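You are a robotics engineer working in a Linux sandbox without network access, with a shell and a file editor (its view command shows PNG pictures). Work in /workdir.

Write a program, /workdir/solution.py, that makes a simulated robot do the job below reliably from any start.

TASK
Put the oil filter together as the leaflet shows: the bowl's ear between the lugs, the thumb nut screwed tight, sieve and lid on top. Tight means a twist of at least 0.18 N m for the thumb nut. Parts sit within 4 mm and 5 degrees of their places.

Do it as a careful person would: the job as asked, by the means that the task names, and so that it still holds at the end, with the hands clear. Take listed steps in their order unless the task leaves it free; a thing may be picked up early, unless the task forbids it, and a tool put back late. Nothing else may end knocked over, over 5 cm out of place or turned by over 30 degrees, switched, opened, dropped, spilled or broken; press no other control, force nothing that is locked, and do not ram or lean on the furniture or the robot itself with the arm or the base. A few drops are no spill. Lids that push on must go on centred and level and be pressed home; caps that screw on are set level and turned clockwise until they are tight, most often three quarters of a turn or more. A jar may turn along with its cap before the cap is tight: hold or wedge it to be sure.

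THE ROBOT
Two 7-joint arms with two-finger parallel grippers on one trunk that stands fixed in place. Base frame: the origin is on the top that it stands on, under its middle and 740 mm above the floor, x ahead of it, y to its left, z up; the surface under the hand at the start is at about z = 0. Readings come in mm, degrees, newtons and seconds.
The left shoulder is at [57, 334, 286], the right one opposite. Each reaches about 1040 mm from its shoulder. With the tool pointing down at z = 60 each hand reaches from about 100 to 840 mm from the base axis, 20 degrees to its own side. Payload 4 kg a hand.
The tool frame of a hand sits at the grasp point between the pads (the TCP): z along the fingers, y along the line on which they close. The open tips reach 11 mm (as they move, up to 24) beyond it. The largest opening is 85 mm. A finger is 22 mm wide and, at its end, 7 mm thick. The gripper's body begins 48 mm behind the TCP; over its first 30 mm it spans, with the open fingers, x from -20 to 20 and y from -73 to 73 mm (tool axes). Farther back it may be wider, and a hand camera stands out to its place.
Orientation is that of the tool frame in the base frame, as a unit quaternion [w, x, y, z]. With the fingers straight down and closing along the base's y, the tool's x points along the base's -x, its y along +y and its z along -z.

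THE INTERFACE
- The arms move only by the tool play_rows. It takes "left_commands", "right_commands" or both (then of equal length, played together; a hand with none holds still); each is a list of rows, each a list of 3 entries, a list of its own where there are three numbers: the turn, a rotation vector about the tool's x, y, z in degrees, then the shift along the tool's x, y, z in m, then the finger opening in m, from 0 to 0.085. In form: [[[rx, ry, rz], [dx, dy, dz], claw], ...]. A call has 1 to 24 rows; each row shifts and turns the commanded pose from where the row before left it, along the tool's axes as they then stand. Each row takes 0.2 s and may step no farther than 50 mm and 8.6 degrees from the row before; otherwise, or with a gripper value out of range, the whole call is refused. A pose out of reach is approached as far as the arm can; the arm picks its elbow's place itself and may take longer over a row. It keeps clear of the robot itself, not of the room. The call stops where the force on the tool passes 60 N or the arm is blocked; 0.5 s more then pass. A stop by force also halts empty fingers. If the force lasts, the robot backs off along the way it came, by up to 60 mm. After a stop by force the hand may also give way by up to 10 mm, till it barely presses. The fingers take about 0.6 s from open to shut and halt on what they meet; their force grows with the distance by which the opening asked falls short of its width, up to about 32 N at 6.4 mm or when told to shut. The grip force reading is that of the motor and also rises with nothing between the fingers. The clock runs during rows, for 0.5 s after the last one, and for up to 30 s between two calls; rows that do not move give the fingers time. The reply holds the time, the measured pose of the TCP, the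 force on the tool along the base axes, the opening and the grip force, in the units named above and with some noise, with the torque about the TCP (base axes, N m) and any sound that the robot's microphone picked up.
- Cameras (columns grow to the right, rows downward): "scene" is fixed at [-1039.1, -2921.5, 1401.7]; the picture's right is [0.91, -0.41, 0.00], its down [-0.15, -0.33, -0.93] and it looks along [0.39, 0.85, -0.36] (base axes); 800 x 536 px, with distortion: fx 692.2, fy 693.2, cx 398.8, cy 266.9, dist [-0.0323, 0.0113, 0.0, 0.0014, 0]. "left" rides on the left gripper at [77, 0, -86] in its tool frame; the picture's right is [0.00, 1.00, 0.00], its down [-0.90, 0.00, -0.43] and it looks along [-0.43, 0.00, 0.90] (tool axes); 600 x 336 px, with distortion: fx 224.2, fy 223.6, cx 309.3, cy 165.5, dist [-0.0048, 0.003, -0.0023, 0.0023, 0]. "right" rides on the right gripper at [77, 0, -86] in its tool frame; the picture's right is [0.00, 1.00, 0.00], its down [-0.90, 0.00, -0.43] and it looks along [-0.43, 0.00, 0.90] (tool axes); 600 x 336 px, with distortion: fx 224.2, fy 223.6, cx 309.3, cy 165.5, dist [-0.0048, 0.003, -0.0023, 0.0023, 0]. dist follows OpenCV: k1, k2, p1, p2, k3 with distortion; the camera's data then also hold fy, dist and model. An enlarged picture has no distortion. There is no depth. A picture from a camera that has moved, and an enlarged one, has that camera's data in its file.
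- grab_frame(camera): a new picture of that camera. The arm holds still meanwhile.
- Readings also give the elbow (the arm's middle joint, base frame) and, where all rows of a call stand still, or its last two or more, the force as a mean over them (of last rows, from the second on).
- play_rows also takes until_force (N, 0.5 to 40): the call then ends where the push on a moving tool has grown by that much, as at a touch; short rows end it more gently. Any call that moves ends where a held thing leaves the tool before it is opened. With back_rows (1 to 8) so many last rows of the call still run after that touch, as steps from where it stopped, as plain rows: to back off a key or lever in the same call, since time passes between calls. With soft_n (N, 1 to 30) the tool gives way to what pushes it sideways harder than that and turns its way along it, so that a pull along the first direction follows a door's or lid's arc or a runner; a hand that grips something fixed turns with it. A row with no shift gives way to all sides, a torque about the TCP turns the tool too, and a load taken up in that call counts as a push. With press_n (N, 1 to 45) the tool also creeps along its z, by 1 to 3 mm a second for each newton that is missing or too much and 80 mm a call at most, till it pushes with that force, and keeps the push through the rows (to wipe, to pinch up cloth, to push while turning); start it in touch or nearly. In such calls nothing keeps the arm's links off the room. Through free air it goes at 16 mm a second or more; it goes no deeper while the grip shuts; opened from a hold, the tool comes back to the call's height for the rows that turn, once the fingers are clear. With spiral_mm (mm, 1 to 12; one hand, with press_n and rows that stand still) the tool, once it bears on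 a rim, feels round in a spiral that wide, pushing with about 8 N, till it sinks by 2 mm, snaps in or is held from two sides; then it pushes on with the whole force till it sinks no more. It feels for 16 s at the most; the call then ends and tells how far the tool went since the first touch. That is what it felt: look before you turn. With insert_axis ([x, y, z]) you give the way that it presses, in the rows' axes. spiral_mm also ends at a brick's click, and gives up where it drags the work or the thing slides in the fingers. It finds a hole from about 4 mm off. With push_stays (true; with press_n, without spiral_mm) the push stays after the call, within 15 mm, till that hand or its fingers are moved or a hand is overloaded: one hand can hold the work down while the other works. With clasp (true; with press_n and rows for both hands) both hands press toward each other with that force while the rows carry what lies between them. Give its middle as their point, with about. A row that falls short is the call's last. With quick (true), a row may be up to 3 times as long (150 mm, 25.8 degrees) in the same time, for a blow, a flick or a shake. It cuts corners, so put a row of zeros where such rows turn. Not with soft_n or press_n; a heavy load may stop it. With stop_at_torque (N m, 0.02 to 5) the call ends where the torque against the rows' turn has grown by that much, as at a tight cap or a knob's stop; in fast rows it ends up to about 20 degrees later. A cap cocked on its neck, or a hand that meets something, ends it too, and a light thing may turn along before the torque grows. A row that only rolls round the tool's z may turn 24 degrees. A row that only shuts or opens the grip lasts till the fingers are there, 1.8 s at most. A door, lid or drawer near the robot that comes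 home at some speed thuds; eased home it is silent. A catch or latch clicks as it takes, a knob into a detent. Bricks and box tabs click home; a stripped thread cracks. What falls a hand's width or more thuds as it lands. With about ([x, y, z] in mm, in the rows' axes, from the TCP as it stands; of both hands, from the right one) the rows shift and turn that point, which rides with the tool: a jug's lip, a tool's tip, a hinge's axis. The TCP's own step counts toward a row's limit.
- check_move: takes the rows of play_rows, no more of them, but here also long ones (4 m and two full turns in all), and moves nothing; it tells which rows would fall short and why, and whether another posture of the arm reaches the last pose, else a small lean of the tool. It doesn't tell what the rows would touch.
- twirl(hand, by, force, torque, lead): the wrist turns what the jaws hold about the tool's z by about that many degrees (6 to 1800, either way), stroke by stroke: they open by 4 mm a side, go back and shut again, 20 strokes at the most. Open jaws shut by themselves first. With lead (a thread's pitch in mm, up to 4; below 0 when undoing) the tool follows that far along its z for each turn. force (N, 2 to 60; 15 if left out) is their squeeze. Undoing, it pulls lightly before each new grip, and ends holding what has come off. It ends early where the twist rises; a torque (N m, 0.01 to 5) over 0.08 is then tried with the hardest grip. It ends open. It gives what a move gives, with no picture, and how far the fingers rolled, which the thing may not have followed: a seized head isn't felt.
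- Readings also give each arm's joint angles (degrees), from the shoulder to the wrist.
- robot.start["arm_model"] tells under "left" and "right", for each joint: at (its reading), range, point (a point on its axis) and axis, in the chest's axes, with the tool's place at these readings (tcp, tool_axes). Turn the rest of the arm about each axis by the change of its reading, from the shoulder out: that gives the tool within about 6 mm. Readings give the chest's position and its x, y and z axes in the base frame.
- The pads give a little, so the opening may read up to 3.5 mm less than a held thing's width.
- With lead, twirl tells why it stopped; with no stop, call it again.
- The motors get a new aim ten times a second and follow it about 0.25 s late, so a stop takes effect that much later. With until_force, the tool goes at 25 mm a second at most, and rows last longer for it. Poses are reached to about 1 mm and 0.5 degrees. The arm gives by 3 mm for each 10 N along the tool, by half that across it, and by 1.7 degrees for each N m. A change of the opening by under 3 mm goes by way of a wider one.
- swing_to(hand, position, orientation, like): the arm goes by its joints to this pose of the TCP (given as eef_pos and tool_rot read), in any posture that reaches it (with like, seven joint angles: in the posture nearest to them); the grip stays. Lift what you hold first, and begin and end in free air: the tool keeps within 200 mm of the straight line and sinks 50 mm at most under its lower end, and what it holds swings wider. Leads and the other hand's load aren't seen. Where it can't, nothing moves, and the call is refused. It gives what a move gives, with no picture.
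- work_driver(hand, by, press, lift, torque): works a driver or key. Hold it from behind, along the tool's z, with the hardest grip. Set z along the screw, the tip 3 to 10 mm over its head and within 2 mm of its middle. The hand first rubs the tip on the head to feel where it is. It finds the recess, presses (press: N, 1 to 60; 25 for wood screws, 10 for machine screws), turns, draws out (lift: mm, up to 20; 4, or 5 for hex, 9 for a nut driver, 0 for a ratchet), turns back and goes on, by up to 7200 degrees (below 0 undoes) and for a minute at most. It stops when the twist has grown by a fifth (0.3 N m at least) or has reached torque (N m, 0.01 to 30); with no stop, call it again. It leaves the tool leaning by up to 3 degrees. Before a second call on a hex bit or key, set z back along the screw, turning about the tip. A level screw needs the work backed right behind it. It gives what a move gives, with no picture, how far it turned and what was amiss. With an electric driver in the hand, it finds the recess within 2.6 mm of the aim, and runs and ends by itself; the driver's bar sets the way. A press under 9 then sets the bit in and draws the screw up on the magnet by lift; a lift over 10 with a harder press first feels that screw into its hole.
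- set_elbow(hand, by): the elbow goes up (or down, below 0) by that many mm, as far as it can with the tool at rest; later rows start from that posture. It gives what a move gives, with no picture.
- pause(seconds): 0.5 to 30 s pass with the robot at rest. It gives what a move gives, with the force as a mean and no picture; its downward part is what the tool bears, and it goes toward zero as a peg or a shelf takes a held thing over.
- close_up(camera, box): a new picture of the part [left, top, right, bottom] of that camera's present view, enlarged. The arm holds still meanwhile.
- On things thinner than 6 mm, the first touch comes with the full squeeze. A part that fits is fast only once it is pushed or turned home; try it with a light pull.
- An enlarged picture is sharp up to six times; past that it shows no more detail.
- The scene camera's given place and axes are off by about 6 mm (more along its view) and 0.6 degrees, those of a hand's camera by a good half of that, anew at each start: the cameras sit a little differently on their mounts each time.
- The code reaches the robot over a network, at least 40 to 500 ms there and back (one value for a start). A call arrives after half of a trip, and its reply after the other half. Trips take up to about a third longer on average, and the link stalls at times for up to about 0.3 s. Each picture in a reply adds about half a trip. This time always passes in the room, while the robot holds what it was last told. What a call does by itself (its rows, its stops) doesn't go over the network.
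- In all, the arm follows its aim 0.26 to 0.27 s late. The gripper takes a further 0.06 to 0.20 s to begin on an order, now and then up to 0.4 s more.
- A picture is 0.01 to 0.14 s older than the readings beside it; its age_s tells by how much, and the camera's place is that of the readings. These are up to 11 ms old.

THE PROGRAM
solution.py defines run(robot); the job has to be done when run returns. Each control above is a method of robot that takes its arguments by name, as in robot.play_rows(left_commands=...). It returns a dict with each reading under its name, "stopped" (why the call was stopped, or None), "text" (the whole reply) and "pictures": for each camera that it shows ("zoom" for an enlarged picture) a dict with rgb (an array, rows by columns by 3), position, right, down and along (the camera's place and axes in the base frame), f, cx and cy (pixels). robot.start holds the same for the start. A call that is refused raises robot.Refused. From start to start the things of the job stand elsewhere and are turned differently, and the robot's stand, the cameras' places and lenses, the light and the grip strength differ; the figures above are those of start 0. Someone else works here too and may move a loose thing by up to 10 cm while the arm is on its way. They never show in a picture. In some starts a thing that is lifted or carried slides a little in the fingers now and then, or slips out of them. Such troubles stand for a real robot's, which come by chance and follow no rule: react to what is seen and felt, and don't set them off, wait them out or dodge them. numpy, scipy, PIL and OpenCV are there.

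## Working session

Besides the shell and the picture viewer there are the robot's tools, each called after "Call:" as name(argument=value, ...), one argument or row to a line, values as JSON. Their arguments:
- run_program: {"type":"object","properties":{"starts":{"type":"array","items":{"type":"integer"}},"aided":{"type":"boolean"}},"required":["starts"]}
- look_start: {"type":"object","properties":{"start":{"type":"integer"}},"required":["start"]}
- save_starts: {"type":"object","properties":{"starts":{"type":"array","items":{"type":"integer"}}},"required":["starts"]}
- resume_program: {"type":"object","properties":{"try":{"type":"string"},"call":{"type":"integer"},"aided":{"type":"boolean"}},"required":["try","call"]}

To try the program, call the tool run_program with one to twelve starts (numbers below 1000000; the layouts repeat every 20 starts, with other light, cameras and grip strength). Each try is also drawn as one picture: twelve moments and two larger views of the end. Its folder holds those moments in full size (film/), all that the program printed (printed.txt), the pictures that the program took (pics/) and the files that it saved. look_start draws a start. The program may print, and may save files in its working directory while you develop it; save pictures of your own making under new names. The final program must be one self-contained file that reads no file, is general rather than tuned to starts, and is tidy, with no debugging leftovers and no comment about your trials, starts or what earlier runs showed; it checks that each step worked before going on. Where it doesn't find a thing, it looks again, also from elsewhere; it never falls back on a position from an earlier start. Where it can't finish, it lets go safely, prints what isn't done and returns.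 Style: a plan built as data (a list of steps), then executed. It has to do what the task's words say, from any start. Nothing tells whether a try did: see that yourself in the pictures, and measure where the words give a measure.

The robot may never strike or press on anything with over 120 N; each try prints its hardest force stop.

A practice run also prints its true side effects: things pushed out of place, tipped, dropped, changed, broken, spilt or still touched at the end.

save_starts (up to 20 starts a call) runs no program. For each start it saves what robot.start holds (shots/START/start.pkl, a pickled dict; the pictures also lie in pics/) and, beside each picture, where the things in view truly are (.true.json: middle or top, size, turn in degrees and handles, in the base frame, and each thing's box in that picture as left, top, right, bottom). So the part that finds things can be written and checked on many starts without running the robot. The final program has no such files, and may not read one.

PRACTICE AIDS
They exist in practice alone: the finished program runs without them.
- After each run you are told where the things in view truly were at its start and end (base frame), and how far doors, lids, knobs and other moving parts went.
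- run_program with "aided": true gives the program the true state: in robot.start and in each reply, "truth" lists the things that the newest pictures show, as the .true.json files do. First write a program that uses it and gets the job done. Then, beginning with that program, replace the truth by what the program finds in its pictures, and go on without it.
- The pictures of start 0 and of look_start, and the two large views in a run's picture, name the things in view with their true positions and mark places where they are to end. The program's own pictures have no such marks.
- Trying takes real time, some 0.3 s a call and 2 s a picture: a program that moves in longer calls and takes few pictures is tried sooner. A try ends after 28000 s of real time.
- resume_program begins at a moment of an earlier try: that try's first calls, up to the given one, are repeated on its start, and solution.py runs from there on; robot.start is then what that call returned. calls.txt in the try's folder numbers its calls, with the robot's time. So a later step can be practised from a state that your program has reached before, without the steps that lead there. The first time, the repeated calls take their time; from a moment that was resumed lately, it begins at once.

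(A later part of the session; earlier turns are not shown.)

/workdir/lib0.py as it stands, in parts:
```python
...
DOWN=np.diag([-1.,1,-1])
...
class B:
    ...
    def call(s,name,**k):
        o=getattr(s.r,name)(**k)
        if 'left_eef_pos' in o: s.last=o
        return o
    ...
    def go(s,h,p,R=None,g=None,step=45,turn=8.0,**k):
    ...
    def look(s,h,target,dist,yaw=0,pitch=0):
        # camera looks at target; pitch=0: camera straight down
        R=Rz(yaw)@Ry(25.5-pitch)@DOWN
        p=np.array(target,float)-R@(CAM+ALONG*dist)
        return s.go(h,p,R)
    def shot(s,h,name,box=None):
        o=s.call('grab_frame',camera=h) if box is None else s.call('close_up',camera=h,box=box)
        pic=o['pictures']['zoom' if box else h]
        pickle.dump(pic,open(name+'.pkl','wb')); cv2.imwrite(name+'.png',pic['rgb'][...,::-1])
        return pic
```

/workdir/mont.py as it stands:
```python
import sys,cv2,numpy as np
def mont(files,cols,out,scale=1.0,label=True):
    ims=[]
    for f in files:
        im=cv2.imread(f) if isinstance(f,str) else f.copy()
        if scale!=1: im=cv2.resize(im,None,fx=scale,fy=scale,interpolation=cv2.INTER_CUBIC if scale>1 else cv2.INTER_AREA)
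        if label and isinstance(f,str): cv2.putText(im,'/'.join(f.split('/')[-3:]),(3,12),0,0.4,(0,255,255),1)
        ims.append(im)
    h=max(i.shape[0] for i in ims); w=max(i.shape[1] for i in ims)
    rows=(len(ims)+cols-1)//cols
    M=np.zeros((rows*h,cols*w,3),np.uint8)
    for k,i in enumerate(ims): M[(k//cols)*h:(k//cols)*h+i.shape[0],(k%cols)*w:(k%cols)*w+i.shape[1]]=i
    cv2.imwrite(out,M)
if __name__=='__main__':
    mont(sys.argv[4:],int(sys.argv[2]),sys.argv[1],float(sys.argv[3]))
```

View /workdir/v/a.png

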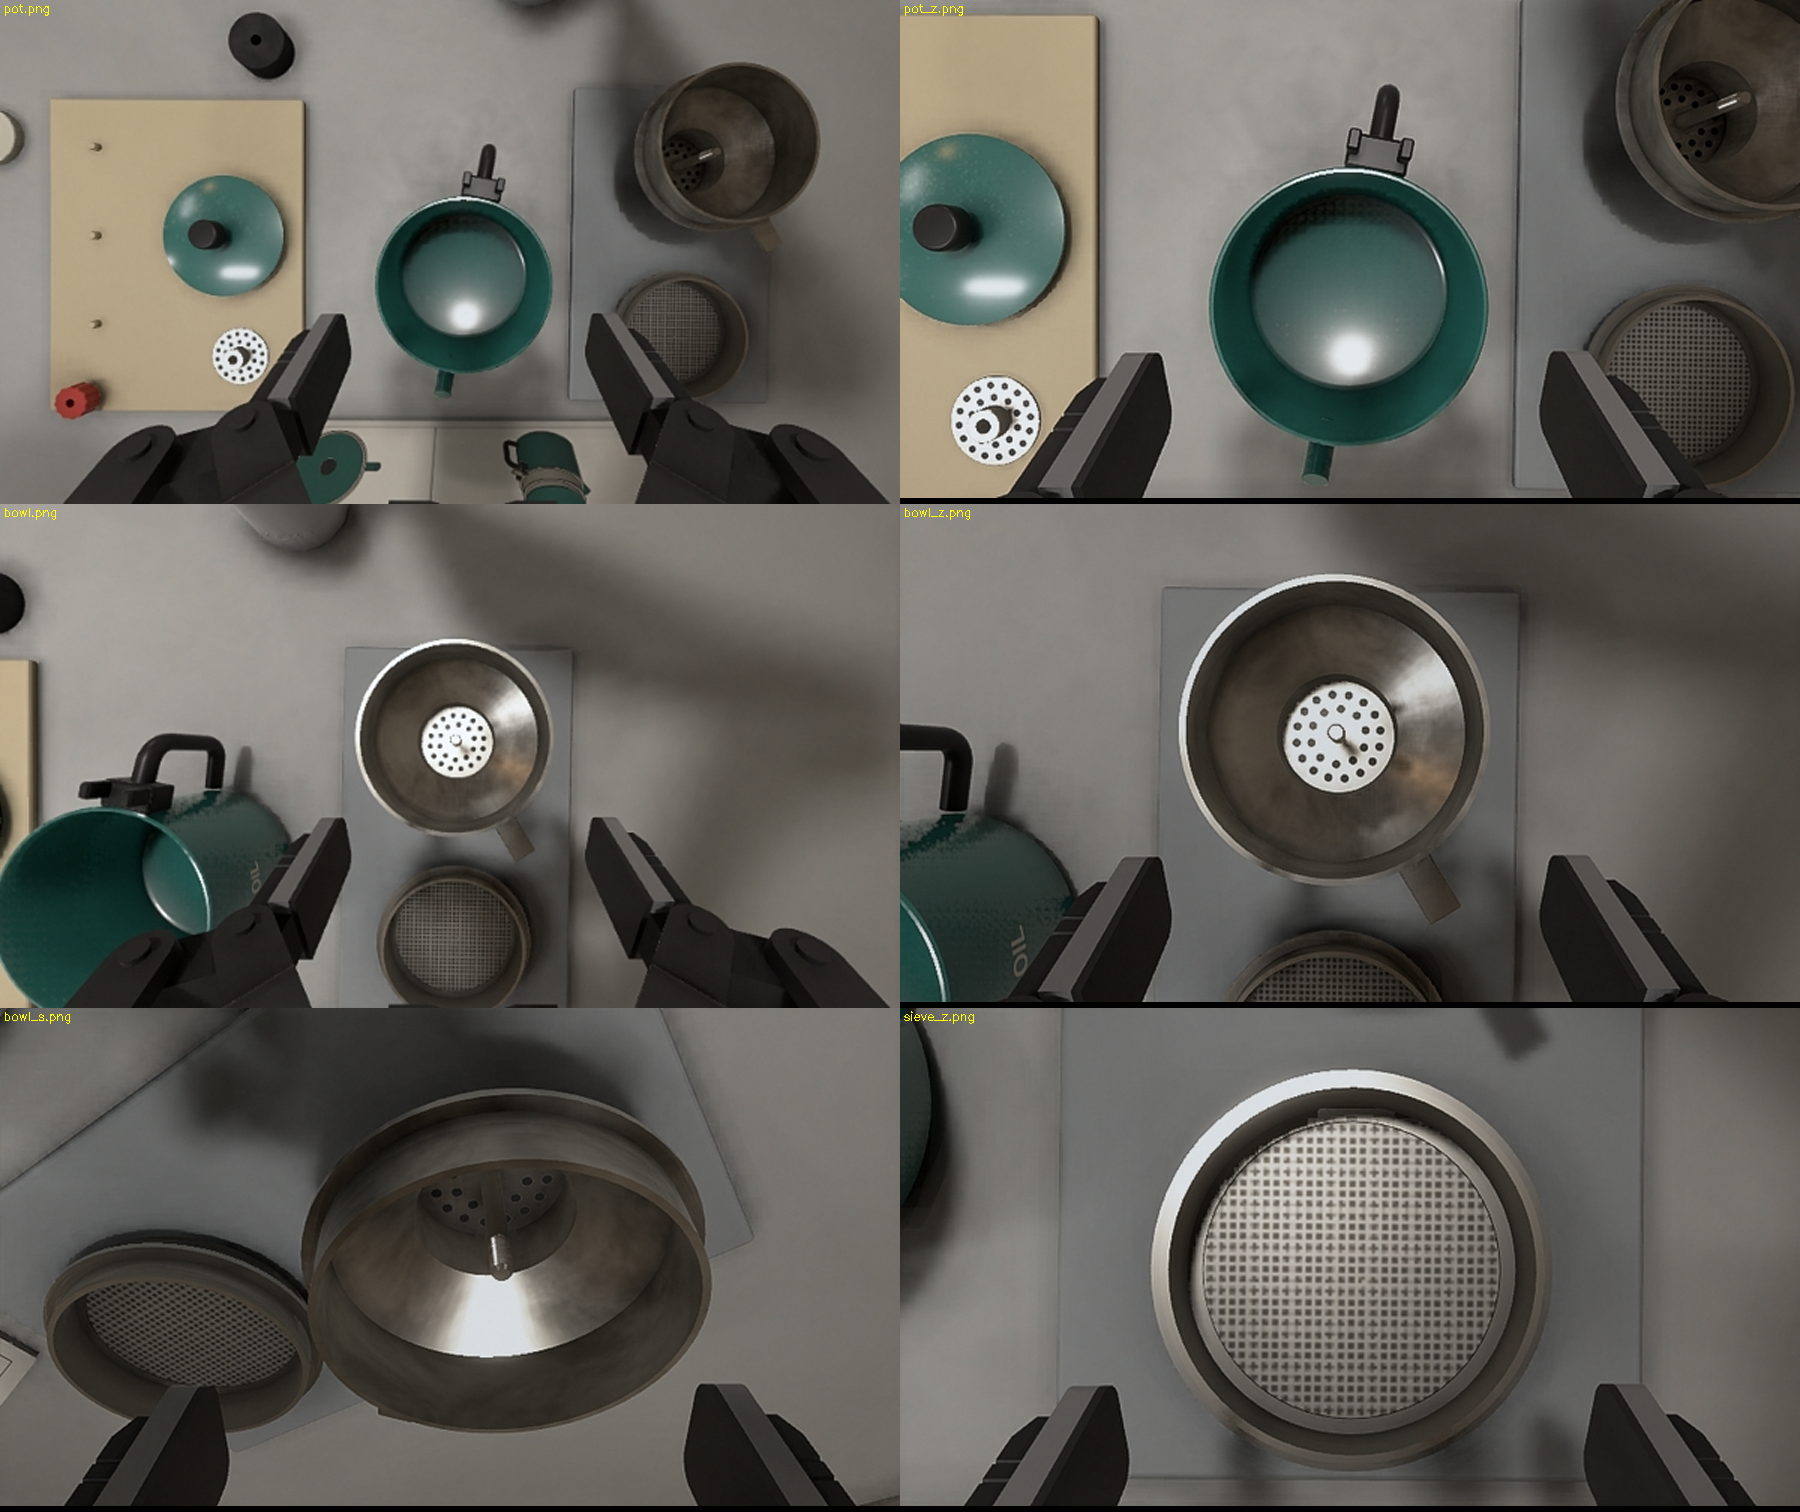

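View /workdir/v/b.png

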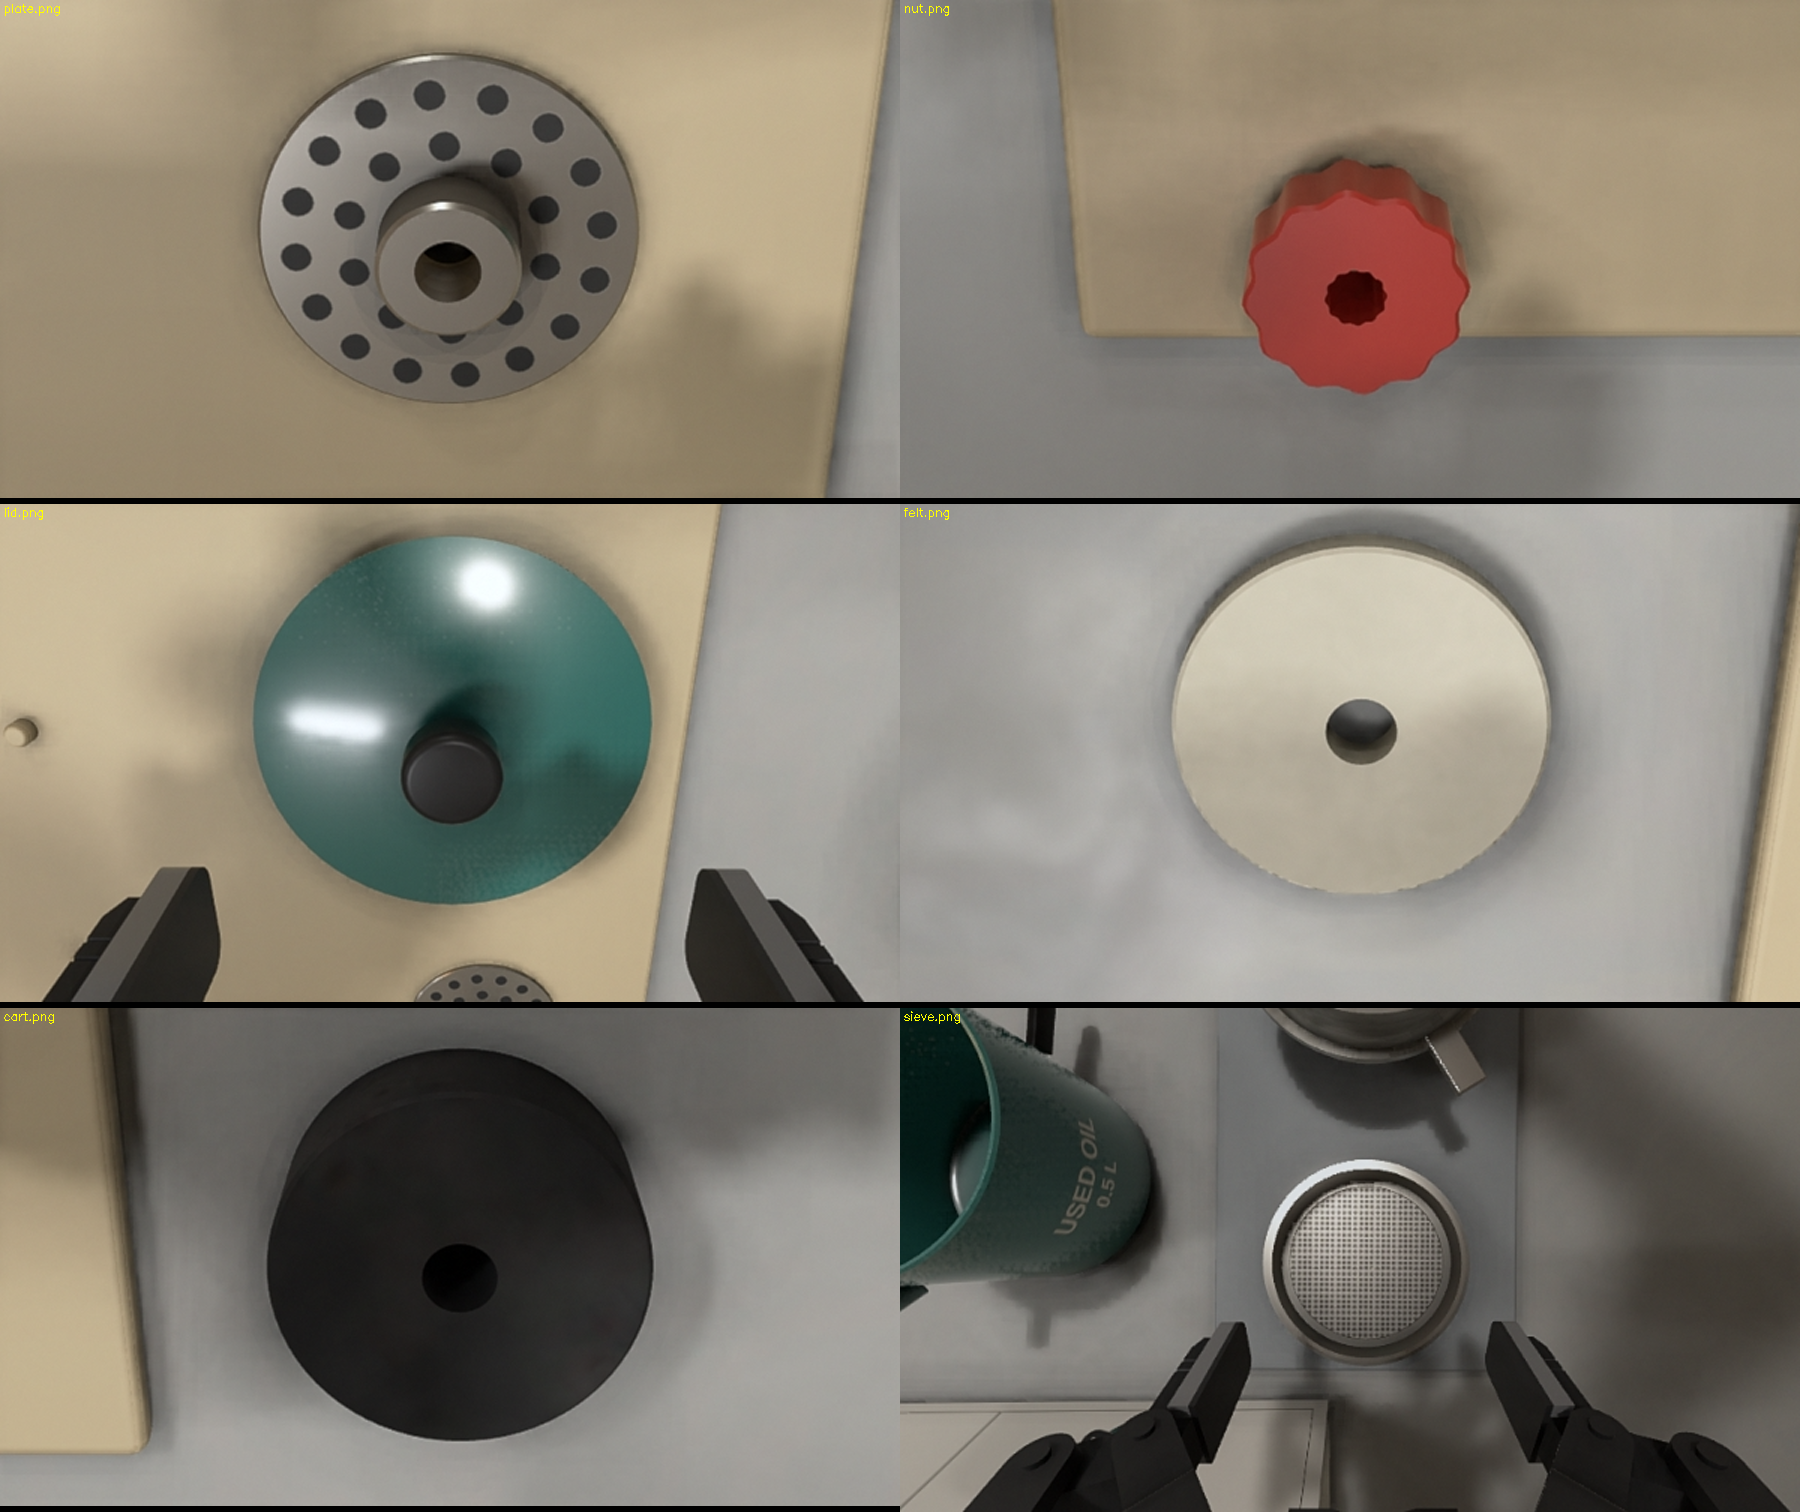

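```bash
cd /workdir; cat > geo.py <<'E'
import numpy as np, cv2, pickle, json
def load(f):
    if f.endswith('.pkl'): return pickle.load(open(f,'rb'))
    d=json.load(open(f[:-4]+'.json'))
    for k in ['position','right','down','along']: d[k]=np.array(d[k],float)
    d['rgb']=cv2.imread(f)[...,::-1].copy(); return d
def ray(p,u,v):
    x=(u-p['cx'])/p['f']; y=(v-p['cy'])/p.get('fy',p['f'])
    return p['along']+x*p['right']+y*p['down']
def onz(p,u,v,z):
    d=ray(p,u,v); return p['position']+d*(z-p['position'][2])/d[2]
def proj(p,P):
    d=np.asarray(P,float)-p['position']; z=d@p['along']
    return np.stack([p['cx']+p['f']*(d@p['right'])/z,p['cy']+p.get('fy',p['f'])*(d@p['down'])/z],-1)
def tri(obs):
    A=np.zeros((3,3));b=np.zeros(3)
    for p,u,v in obs:
        d=ray(p,u,v); d/=np.linalg.norm(d); M=np.eye(3)-np.outer(d,d); A+=M;b+=M@p['position']
    return np.linalg.solve(A,b)
E
python3 -c "
from geo import *
D='runs/002_start0/'
p=load(D+'bowl_z.pkl'); s=load(D+'bowl_s.pkl'); q=load(D+'pot_z.pkl')
print(p['position'],p['f'])
f=lambda u,v,c,r:((u-900*c)/1.5,(v-504*r)/1.5)
print('stud top',tri([(p,*f(1336,733,1,1)),(s,*f(502,1272,0,2)),(q,*f(1745,99,1,0))]))
def dia(p,a,b,z): 
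    A=onz(p,*a,z);B=onz(p,*b,z); return np.linalg.norm(A-B).round(1),((A+B)/2).round(1)
print('bowl top outer',dia(p,f(1179,729,1,1),f(1489,729,1,1),90),'inner',dia(p,f(1186,729,1,1),f(1482,729,1,1),90))
print('cup floor',dia(p,f(1284,737,1,1),f(1395,737,1,1),10))
print('stud',dia(p,f(1327,733,1,1),f(1345,733,1,1),68))
print('ear',dia(p,f(1431,924,1,1),f(1461,906,1,1),65))
print('pot',dia(q,f(1209,306,1,0),f(1488,306,1,0),100),dia(q,f(1215,306,1,0),f(1482,306,1,0),100))
print('lugs',dia(q,f(1359,137,1,0),f(1402,146,1,0),112))
p=load(D+'sieve_z.pkl')
print('sieve',dia(p,f(1151,1270,1,2),f(1552,1270,1,2),34),dia(p,f(1169,1270,1,2),f(1534,1270,1,2),34),dia(p,f(1190,1270,1,2),f(1516,1270,1,2),10))
p=load(D+'plate.pkl'); print('plate',dia(p,f(258,228,0,0),f(639,228,0,0),10),dia(p,f(376,268,0,0),f(522,268,0,0),21),dia(p,f(414,272,0,0),f(481,272,0,0),21))
p=load(D+'nut.pkl'); print('nut',dia(p,f(1243,298,1,0),f(1470,290,1,0),26),dia(p,f(1325,298,1,0),f(1387,298,1,0),26))
p=load(D+'felt.pkl'); print('felt',dia(p,f(1172,720,1,1),f(1551,720,1,1),8),dia(p,f(1326,732,1,1),f(1397,732,1,1),8))
p=load(D+'cart.pkl'); print('cart',dia(p,f(267,1270,0,2),f(653,1270,0,2),22),dia(p,f(422,1278,0,2),f(497,1278,0,2),22))
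p=load(D+'lid.pkl'); print('lid',dia(p,f(253,720,0,1),f(652,720,0,1),16),dia(p,f(401,776,0,1),f(503,776,0,1),43))
"
```

```text
[289.1 480.4 300.1] 352.1
stud top [279.48199297 475.6435143   66.76564564]
bowl top outer (np.float64(123.3), array([279.9, 474.3,  90. ])) inner (np.float64(117.7), array([279.9, 474.3,  90. ]))
cup floor (np.float64(61.0), array([280.7, 475. ,  10. ]))
stud (np.float64(7.9), array([280.6, 474.5,  68. ]))
ear (np.float64(15.6), array([361.3, 523.8,  65. ]))
pot (np.float64(131.6), array([388.4, 263.7, 100. ])) (np.float64(125.9), array([388.4, 263.7, 100. ]))
lugs (np.float64(19.7), array([313.2, 277.7, 112. ]))
sieve (np.float64(120.3), array([445.7, 471.3,  34. ])) (np.float64(109.5), array([445.7, 471.3,  34. ])) (np.float64(109.8), array([446.1, 472.1,  10. ]))
plate (np.float64(55.8), array([466.4,  37. ,  10. ])) (np.float64(20.4), array([467.6,  37.1,  21. ])) (np.float64(9.4), array([468.3,  36.9,  21. ]))
nut (np.float64(31.0), array([ 508.7, -117.2,   26. ])) (np.float64(8.5), array([ 509.3, -117.3,   26. ]))
felt (np.float64(55.8), array([ 243.8, -223.1,    8. ])) (np.float64(10.5), array([ 245.7, -223.1,    8. ]))
cart (np.float64(53.6), array([153.7,  57.9,  22. ])) (np.float64(10.5), array([153.7,  59.1,  22. ]))
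lid (np.float64(118.3), array([339.9,  25. ,  16. ])) (np.float64(26.9), array([344.9,  24.8,  43. ]))
```

```bash
cd /workdir; cat > e2.py <<'E'
def run(robot):
    b=B(robot)
    def grip(h,g,n=1):
        b.grip[h]=g
        o=b.call('play_rows',**{h+'_commands':[[[0,0,0],[0,0,0],g/1000]]*n}); print('grip',o[h+'_width'],o[h+'_gripper_force'],o['t'],o[h+'_wrist_force']); return o
    def side(name,t,box):
        b.shot('right',name); b.shot('right',name+'_z',box)
    # mast
    b.look('right',[30,0,60],330,180,40) if 0 else None
    b.go('right',[300,-100,330],DOWN)
    b.look('right',[30,0,60],330,-90,-20)
    b.shot('right','mast')
    b.go('right',[300,-150,330],DOWN)
    # pot from the side
    b.look('right',[370,264,80],300,90,65)
    side('potside',0,[200,90,400,230])
    b.look('right',[345,24,20],220,90,65)
    side('lidside',0,[220,110,400,220])
    b.go('right',[350,-100,300])
    # bowl
    c=np.array([275,472.3,90])
    b.go('left',[c[0],c[1]+60,200],DOWN,30)
    b.go('left',[c[0],c[1]+60,98],DOWN)
    b.shot('left','bowl_pre')
    grip('left',0)
    b.go('left',[c[0],c[1]+60,300],DOWN)
    o=b.call('pause',seconds=0.5); print(o['text'])
    b.shot('left','bowl_held')
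    b.go('left',[c[0]+60,c[1]-100,330],DOWN)
    b.look('right',[c[0]+60,c[1]-160,280],260,90,90)
    side('bowlside',0,[210,110,410,220])
    b.go('left',[c[0],c[1]+60,300],DOWN)
    b.go('left',[c[0],c[1]+60,110],DOWN)
    b.go('left',[c[0],c[1]+60,90],DOWN,until_force=5)
    grip('left',30)
    b.go('left',[c[0],c[1]+60,200],DOWN)
    c=np.array([442,471,34])
    b.go('left',[c[0],c[1]+57,200],DOWN,30)
    b.go('left',[c[0],c[1]+57,44],DOWN)
    grip('left',0)
    b.go('left',[c[0],c[1]+57,200],DOWN)
    o=b.call('pause',seconds=0.5); print(o['text'])
    b.shot('left','sieve_held')
    b.go('left',[335,372,303],DOWN)
    side('sieveside',0,[210,110,410,220])
E
cat lib0.py e2.py > solution.py
```

```text
(no output)
```

Call:
run_program(
  starts=[0],
  aided=true,
)

```text
start 0: the program ran to its end; ended at 57 s after 36 calls; force stops 0; side effects: oilpot sieve is still touched; picture: runs/003_start0/film.png
truly, at the start (base frame, mm): oil pot middle [373.0, 264.0, 56.0], turned 169.0 degrees; strainer bowl middle [288.0, 480.0, 49.0], turned 31.0 degrees; felt disc middle [244.0, -224.0, 4.0], turned -48.0 degrees; charcoal cartridge middle [154.0, 59.0, 11.0], turned -141.0 degrees; pressure plate middle [467.0, 36.0, 15.0], turned 74.0 degrees; crumb sieve middle [442.0, 470.0, 21.0], turned -91.0 degrees; oil pot lid middle [345.0, 24.0, 27.0], turned -90.0 degrees; thumb nut middle [508.0, -118.0, 17.0], turned -70.0 degrees; oil filter leaflet middle [630.0, 234.0, 133.0], turned -90.0 degrees; grey prep board middle [354.0, 472.0, 4.0], turned -91.0 degrees; beige prep board middle [365.0, -31.0, 7.0], turned -90.0 degrees
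truly, at the end (base frame, mm): oil pot middle [373.0, 264.0, 56.0], turned 169.0 degrees; strainer bowl middle [288.0, 479.0, 49.0], turned 30.0 degrees; felt disc middle [244.0, -224.0, 4.0], turned -48.0 degrees; charcoal cartridge middle [154.0, 59.0, 11.0], turned -141.0 degrees; pressure plate middle [467.0, 36.0, 15.0], turned 74.0 degrees; crumb sieve middle [334.0, 313.0, 283.0], turned -91.0 degrees; oil pot lid middle [345.0, 24.0, 27.0], turned -90.0 degrees; thumb nut middle [508.0, -118.0, 17.0], turned -70.0 degrees; grey prep board middle [354.0, 472.0, 4.0], turned -91.0 degrees; beige prep board middle [365.0, -31.0, 7.0], turned -90.0 degrees; oil filter leaflet middle [630.0, 234.0, 133.0], turned -90.0 degrees
0, 0.0, 0.0], [0.0, 1.0, 0.0], [0.0, 0.0, 1.0]]
go left [335.  372.3 330. ] err [ 0.1 -0.6  0.3] [ 0.11  0.   -0.11] t 34.2 F [-1.0, 0.9, -1.3] J [-83.9, 30.3, -110.3, 104.6, 28.3, 87.2, 149.2]
go right [335.  163.  312.6] err [-1.4  0.2  0.7] [0.03 0.21 0.13] t 36.2 F [0.5, -0.8, -0.1] J [170.9, -80.4, 66.6, 120.6, 101.7, 47.5, 144.7]
go left [275.  532.3 300. ] err [-1.   2.4 -0.2] [-0.11 -0.11 -0.11] t 38.6 F [0.2, -0.2, -2.3] J [-103.7, 47.4, -114.7, 107.0, 42.2, 95.4, 164.5]
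go left [275.  532.3 110. ] err [ 0.2 -1.6  0. ] [0.   0.   0.34] t 40.5 F [0.0, -0.1, -1.5] J [-95.1, 59.3, -92.3, 128.8, 64.0, 73.0, 149.2]
STOP stopped in row 1 (left hand): the force on the tool changed by as much as was asked; the commanded pose now lies on the row's line, as far along as the tool got
go left [275.  532.3  90. ] err [ 1.1 -0.2  7.7] [0.11 0.   0.23] t 42.2 F [0.4, -0.4, -1.0] J [-94.3, 60.3, -90.3, 129.5, 66.2, 71.9, 148.4]
grip 29.8 0.1 43.4 [-0.6, 0.4, 0.2]
go left [275.  532.3 200. ] err [ 0.9 -0.7  0.1] [-0.23  0.   -0.34] t 44.8 F [0.8, 0.3, -0.1] J [-100.4, 52.5, -104.3, 120.0, 50.7, 82.2, 158.6]
go left [442. 528. 200.] err [-1.2  0.9  0.8] [ 0.11 -0.11  0.23] t 47.2 F [-1.0, 0.7, -0.7] J [-71.9, 54.1, -88.0, 97.4, 54.6, 84.0, 156.8]
go left [442. 528.  44.] err [-0.1  1.2 -1.2] [ 0.11  0.34 -0.23] t 49.6 F [0.1, -0.3, 0.0] J [-68.1, 67.3, -75.0, 107.1, 71.3, 70.4, 147.6]
grip 10.0 32.1 51.0 [0.0, -0.5, -0.1]
go left [442. 528. 200.] err [-0.9  0.6  0.7] [ 0.   -0.11  0.34] t 52.7 F [-0.3, -0.5, -1.3] J [-71.9, 54.2, -88.1, 97.4, 54.7, 84.1, 156.6]
t: 54.0
left_eef_pos: [441.1, 528.6, 200.3]
left_tool_rot: [0.001, -0.003, 1.0, 0.0]
left_wrist_force: [-0.7, 0.6, -0.5]
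left_mean force: [0.01, 0.02, -0.78]
left_wrist_torque: [0.07, 0.01, 0.0]
left_width: 10.0
left_gripper_force: 31.5
left_joint angles: [-71.9, 54.3, -88.1, 97.4, 54.7, 84.1, 156.6]
left_elbow: [153.7, 657.8, 536.9]
right_eef_pos: [333.6, 163.2, 313.2]
right_tool_rot: [0.378, -0.597, 0.598, 0.379]
right_wrist_force: [0.4, 0.1, 0.4]
right_mean force: [0.04, -0.21, 0.01]
right_wrist_torque: [0.0, -0.03, -0.02]
right_width: 85.1
right_gripper_force: 0.0
right_joint angles: [170.8, -80.5, 66.6, 120.9, 102.3, 47.4, 144.2]
right_elbow: [470.0, -387.6, 361.9]
chest position: [-0.0, 0.0, 286.0]
chest axes: [[1.0, 0.0, 0.0], [0.0, 1.0, 0.0], [0.0, 0.0, 1.0]]
go left [335. 372. 303.] err [-1.8 -0.7  1.6] [ 0.11  0.   -0.11] t 56.1 F [-0.4, 0.0, -1.7] J [-79.2, 36.3, -111.4, 108.9, 33.6, 86.7, 141.2]
```

```bash
cd /workdir/runs/003_start0; grep -E "^go|^grip|STOP|mean" printed.txt | head -24; python3 ../../mont.py ../../v/a.png 2 1.5 potside_z.png lidside_z.png bowlside_z.png sieveside_z.png mast.png bowl_held.png; python3 ../../mont.py ../../v/b.png 2 1.5 sieve_held.png bowlside.png 
```

```text
go right [ 300. -100.  330.] err [-0.2 -0.2  1.6] [ 0.11 -0.11  0.  ] t 2.3 F [-0.1, 0.4, -0.1] J [42.2, 3.4, -1.4, 98.6, 0.1, 78.0, 136.4]
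go right [  30.  -105.7  254.9] err [58.7  1.  15.4] [-7.75 -7.44 18.17] t 5.3 F [0.6, 1.1, -0.4] J [34.9, -29.7, 1.2, 145.1, -41.4, 56.0, 98.2]
go right [ 300. -150.  330.] err [-0.1  0.4  0.2] [ 0.11 -0.11  0.  ] t 9.3 F [-0.1, 0.5, -0.5] J [43.3, -1.2, 6.5, 103.5, 0.1, 77.6, 143.1]
go right [370.  106.3 189.6] err [-1.2 -0.1 -2.2] [-0.35  0.02  0.44] t 17.1 F [0.4, 0.1, -0.5] J [168.2, -60.5, 93.0, 114.2, 71.9, 37.2, 167.2]
go right [345.  -61.2  95.7] err [-0.8  1.8  1.3] [ 0.19 -0.1  -0.21] t 20.5 F [-0.1, -0.6, -0.9] J [144.2, -66.6, 101.2, 136.9, 91.2, 26.6, 165.5]
go right [ 350. -100.  300.] err [ 1.9 -0.7  0.1] [0. 0. 0.] t 23.3 F [-0.4, 0.6, 0.3] J [140.8, -74.7, 48.7, 119.8, 56.5, 75.3, 175.3]
go left [275.  532.3 200. ] err [ 0.   0.2 -0.6] [ 0.   -0.23  0.  ] t 25.7 F [-0.8, -0.5, -0.5] J [-102.4, 47.6, -100.5, 120.2, 48.1, 77.0, 163.1]
go left [275.  532.3  98. ] err [-0.4 -0.9 -0.3] [0.   0.34 0.11] t 27.2 F [0.0, 0.1, -0.3] J [-94.3, 54.4, -84.9, 129.4, 63.3, 65.1, 152.5]
grip 3.2 28.0 29.0 [0.8, -0.3, -0.2]
go left [275.  532.3 300. ] err [ 0.8  0.1 -0.1] [ 0.11  0.11 -0.23] t 31.0 F [-0.6, 0.6, -2.6] J [-103.1, 46.9, -114.3, 107.0, 42.0, 95.2, 164.4]
left_mean force: [0.11, 0.14, -1.58]
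right_mean force: [0.15, 0.06, -0.05]
go left [335.  372.3 330. ] err [ 0.1 -0.6  0.3] [ 0.11  0.   -0.11] t 34.2 F [-1.0, 0.9, -1.3] J [-83.9, 30.3, -110.3, 104.6, 28.3, 87.2, 149.2]
go right [335.  163.  312.6] err [-1.4  0.2  0.7] [0.03 0.21 0.13] t 36.2 F [0.5, -0.8, -0.1] J [170.9, -80.4, 66.6, 120.6, 101.7, 47.5, 144.7]
go left [275.  532.3 300. ] err [-1.   2.4 -0.2] [-0.11 -0.11 -0.11] t 38.6 F [0.2, -0.2, -2.3] J [-103.7, 47.4, -114.7, 107.0, 42.2, 95.4, 164.5]
go left [275.  532.3 110. ] err [ 0.2 -1.6  0. ] [0.   0.   0.34] t 40.5 F [0.0, -0.1, -1.5] J [-95.1, 59.3, -92.3, 128.8, 64.0, 73.0, 149.2]
STOP stopped in row 1 (left hand): the force on the tool changed by as much as was asked; the commanded pose now lies on the row's line, as far along as the tool got
go left [275.  532.3  90. ] err [ 1.1 -0.2  7.7] [0.11 0.   0.23] t 42.2 F [0.4, -0.4, -1.0] J [-94.3, 60.3, -90.3, 129.5, 66.2, 71.9, 148.4]
grip 29.8 0.1 43.4 [-0.6, 0.4, 0.2]
go left [275.  532.3 200. ] err [ 0.9 -0.7  0.1] [-0.23  0.   -0.34] t 44.8 F [0.8, 0.3, -0.1] J [-100.4, 52.5, -104.3, 120.0, 50.7, 82.2, 158.6]
go left [442. 528. 200.] err [-1.2  0.9  0.8] [ 0.11 -0.11  0.23] t 47.2 F [-1.0, 0.7, -0.7] J [-71.9, 54.1, -88.0, 97.4, 54.6, 84.0, 156.8]
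go left [442. 528.  44.] err [-0.1  1.2 -1.2] [ 0.11  0.34 -0.23] t 49.6 F [0.1, -0.3, 0.0] J [-68.1, 67.3, -75.0, 107.1, 71.3, 70.4, 147.6]
grip 10.0 32.1 51.0 [0.0, -0.5, -0.1]
go left [442. 528. 200.] err [-0.9  0.6  0.7] [ 0.   -0.11  0.34] t 52.7 F [-0.3, -0.5, -1.3] J [-71.9, 54.2, -88.1, 97.4, 54.7, 84.1, 156.6]
```

View /workdir/v/a.png

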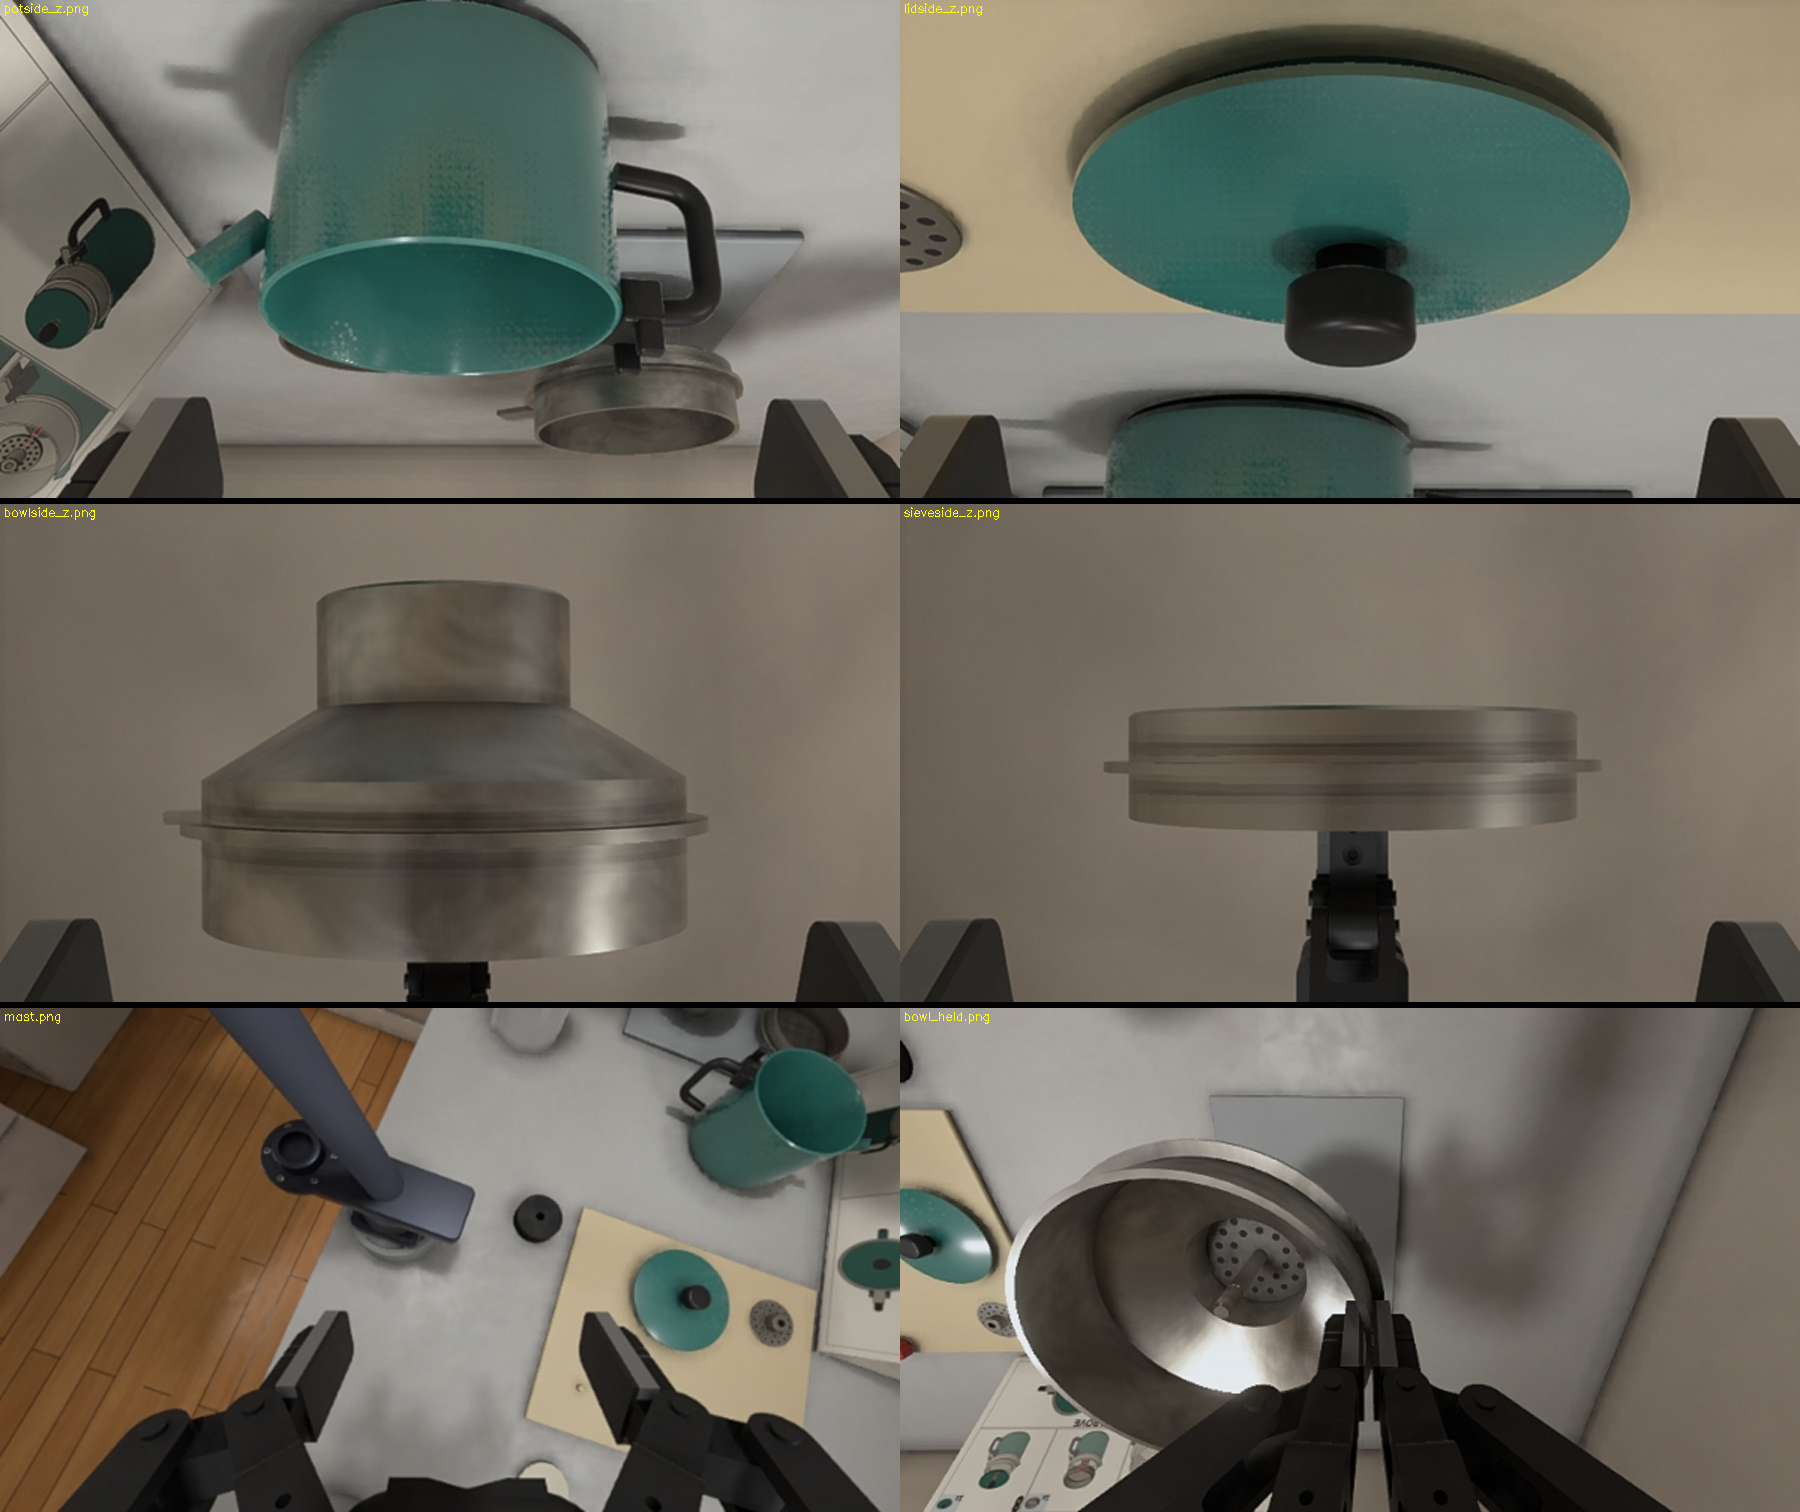

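View /workdir/v/b.png

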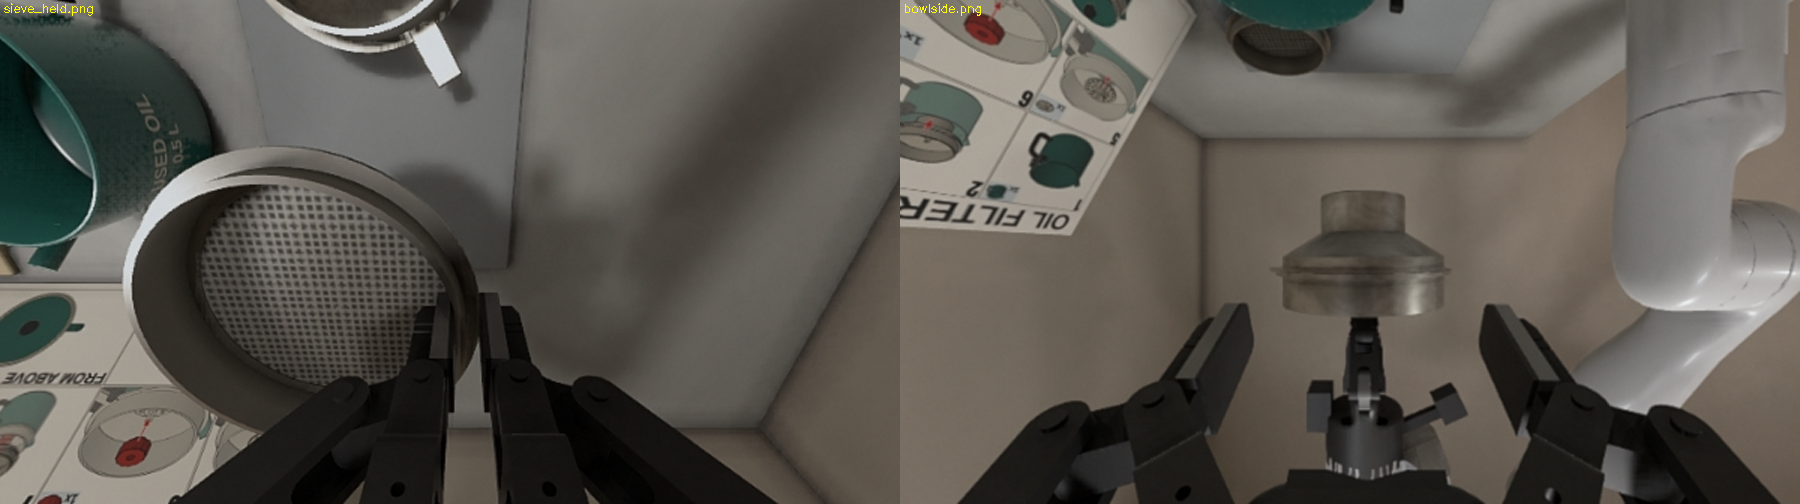

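```bash
cd /workdir; cat > e3.py <<'E'
def run(robot):
    b=B(robot)
    def grip(h,g,n=1):
        b.grip[h]=g
        o=b.call('play_rows',**{h+'_commands':[[[0,0,0],[0,0,0],g/1000]]*n}); print('grip',o[h+'_width'],o[h+'_gripper_force'],o['t'],o[h+'_eef_pos']); return o
    for tgt in ([350,-230,100],[450,-100,150],[300,-220,60]):
        for k in range(4): b.go('right',tgt,DOWN)
    for d in [0.3]*5+[-0.3]*8:
        o=b.call('play_rows',right_commands=[[[0,0,0],[d/1000,0,0],0.085]]); print(d,o['right_eef_pos'],o['right_tool_rot'])
    for d in [0.3]*4+[-0.3]*6:
        o=b.call('play_rows',right_commands=[[[0,0,0],[0,d/1000,0],0.085]]); print(d,o['right_eef_pos'],o['right_tool_rot'])
    b.go('right',[400,-260,40],DOWN)
    for g in (85,70,55,30,20,3):
        grip('right',g)
        b.go('right',[400,-260,30],DOWN)
        b.go('right',[400,-260,5],DOWN,step=2,until_force=3)
        o=b.call('pause',seconds=0.5); print(g,o['right_eef_pos'],o['right_mean force'])
        b.go('right',[400,-260,35],DOWN)
    b.go('right',[400,-100,200],DOWN,85)
    k=0
    for h,t,views in (('right',[343,24,20],[(0,0,180),(70,25,170),(140,25,280),(-70,25,170),(-140,25,170),(0,30,330)]),('left',[388,264,100],[(0,0,190),(70,25,190),(140,25,280),(-70,25,190),(-140,25,190),(0,30,330)])):
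        for yaw,pitch,d in views:
            b.look(h,t,d,yaw,pitch)
            print([ (a,v) for a,v in b.last.items() if 'allow' in a])
            w=224*80/d
            b.shot(h,f'cal{k}'); b.shot(h,f'cal{k}_z',[309-w,165-w,309+w,165+w]); k+=1
        b.go(h,[400,-200 if h=='right' else 300,300],DOWN)
E
cat lib0.py e3.py > solution.py
```

```text
(no output)
```

Call:
run_program(
  starts=[0],
  aided=true,
)

```text
start 0: the program ran to its end; ended at 133 s after 105 calls; force stops 0; side effects: none; picture: runs/004_start0/film.png
truly, at the start (base frame, mm): oil pot middle [373.0, 264.0, 56.0], turned 169.0 degrees; strainer bowl middle [288.0, 480.0, 49.0], turned 31.0 degrees; felt disc middle [244.0, -224.0, 4.0], turned -48.0 degrees; charcoal cartridge middle [154.0, 59.0, 11.0], turned -141.0 degrees; pressure plate middle [467.0, 36.0, 15.0], turned 74.0 degrees; crumb sieve middle [442.0, 470.0, 21.0], turned -91.0 degrees; oil pot lid middle [345.0, 24.0, 27.0], turned -90.0 degrees; thumb nut middle [508.0, -118.0, 17.0], turned -70.0 degrees; oil filter leaflet middle [630.0, 234.0, 133.0], turned -90.0 degrees; grey prep board middle [354.0, 472.0, 4.0], turned -91.0 degrees; beige prep board middle [365.0, -31.0, 7.0], turned -90.0 degrees
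truly, at the end (base frame, mm): oil pot middle [373.0, 264.0, 56.0], turned 169.0 degrees; strainer bowl middle [288.0, 480.0, 49.0], turned 31.0 degrees; felt disc middle [244.0, -224.0, 4.0], turned -48.0 degrees; charcoal cartridge middle [154.0, 59.0, 11.0], turned -141.0 degrees; pressure plate middle [467.0, 36.0, 15.0], turned 74.0 degrees; crumb sieve middle [442.0, 470.0, 21.0], turned -91.0 degrees; oil pot lid middle [345.0, 24.0, 27.0], turned -90.0 degrees; thumb nut middle [508.0, -118.0, 17.0], turned -70.0 degrees; oil filter leaflet middle [630.0, 234.0, 133.0], turned -90.0 degrees; beige prep board middle [365.0, -31.0, 7.0], turned -90.0 degrees; grey prep board middle [354.0, 472.0, 4.0], turned -91.0 degrees
ight joints allow a turn about the tool's z of", [360.0, -30.0])]
go right [375.1  -3.  187.2] err [-13.7  13.6 -44. ] [  0.23   0.11 -31.29] t 89.6 F [-0.4, 0.2, 0.2] J [14.1, 88.3, -117.6, 97.5, 84.3, 117.4, 175.3]
[("right joints allow a turn about the tool's z of", [360.0, 0.0])]
go right [344.5  19.8  87.5] err [-0.1 -0.4  0.6] [-0.34  0.02 -0.05] t 95.9 F [-0.7, -0.7, -0.4] J [9.7, 67.8, -82.9, 101.6, 69.2, 78.9, 1.9]
[("right joints allow a turn about the tool's z of", [290.0, -180.0])]
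go right [339.6  21.1  87.5] err [ 0.5 -0.6 -0.5] [ 0.45 -0.07  0.13] t 99.3 F [0.5, 0.1, -0.5] J [11.5, 59.6, -73.0, 102.9, 62.7, 68.5, -64.6]
[("right joints allow a turn about the tool's z of", [220.0, -250.0])]
go right [261.7  24.  226.2] err [-0.4  1.2 -0.7] [-0.01 -0.09  0.23] t 104.5 F [-0.6, 0.1, -0.7] J [17.6, 61.3, -103.6, 100.9, 62.9, 99.0, 57.0]
[("right joints allow a turn about the tool's z of", [280.0, -120.0])]
go right [ 400. -200.  300.] err [-2.  -1.8  0.6] [ 0.    0.11 -0.46] t 107.5 F [0.2, -0.3, -0.5] J [-29.8, 51.8, -108.8, 97.1, 49.0, 100.0, 101.9]
go left [420.6 264.  179.3] err [ 0.3  0.2 -0.2] [0.16 0.15 0.2 ] t 109.1 F [0.6, -0.5, 0.6] J [-26.1, 51.5, -64.3, 87.8, 30.0, 90.3, 137.2]
[("left joints allow a turn about the tool's z of", [60.0, -360.0])]
go left [386.6 260.3 185.6] err [-0.5  0.3  0.3] [-0.17 -0.06 -0.2 ] t 112.8 F [-0.3, 0.3, -0.1] J [-30.3, 20.5, -53.0, 115.9, 19.6, 53.0, 77.3]
[("left joints allow a turn about the tool's z of", [160.0, -280.0])]
go left [420.1 237.  267.2] err [-0.2 -0.1 -0. ] [-0.09 -0.08  0.12] t 116.2 F [-0.7, 0.6, 0.2] J [-16.0, 14.2, -37.4, 101.1, 9.1, 67.2, 15.9]
[("left joints allow a turn about the tool's z of", [220.0, -200.0])]
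go left [386.6 267.7 185.6] err [-0.2  0.6 -0.3] [0.11 0.26 0.2 ] t 121.6 F [0.0, 0.1, 0.2] J [2.7, 13.3, -10.0, 116.7, 3.6, 50.8, -124.8]
[("left joints allow a turn about the tool's z of", [360.0, -60.0])]
go left [391.  266.5 185.6] err [-0.  -0.2 -0.7] [ 0.13 -0.18 -0.38] t 125.0 F [-0.5, -0.5, -0.3] J [-8.8, 14.6, -24.1, 116.3, 8.4, 50.2, -59.7]
[("left joints allow a turn about the tool's z of", [310.0, -130.0])]
go left [306.7 264.  306.2] err [0.5 0.1 0.5] [-0.36 -0.2   0.33] t 130.5 F [0.6, 0.2, -0.5] J [-49.6, -15.9, -48.2, 114.4, -12.8, 72.0, -174.8]
[("left joints allow a turn about the tool's z of", [360.0, -70.0])]
go left [400. 300. 300.] err [-0.7 -0.7 -0.6] [ 0.11  0.34 -0.11] t 133.3 F [-0.5, 0.4, 0.2] J [-116.5, -19.3, -99.5, 100.4, -19.3, 77.3, -158.9]
```

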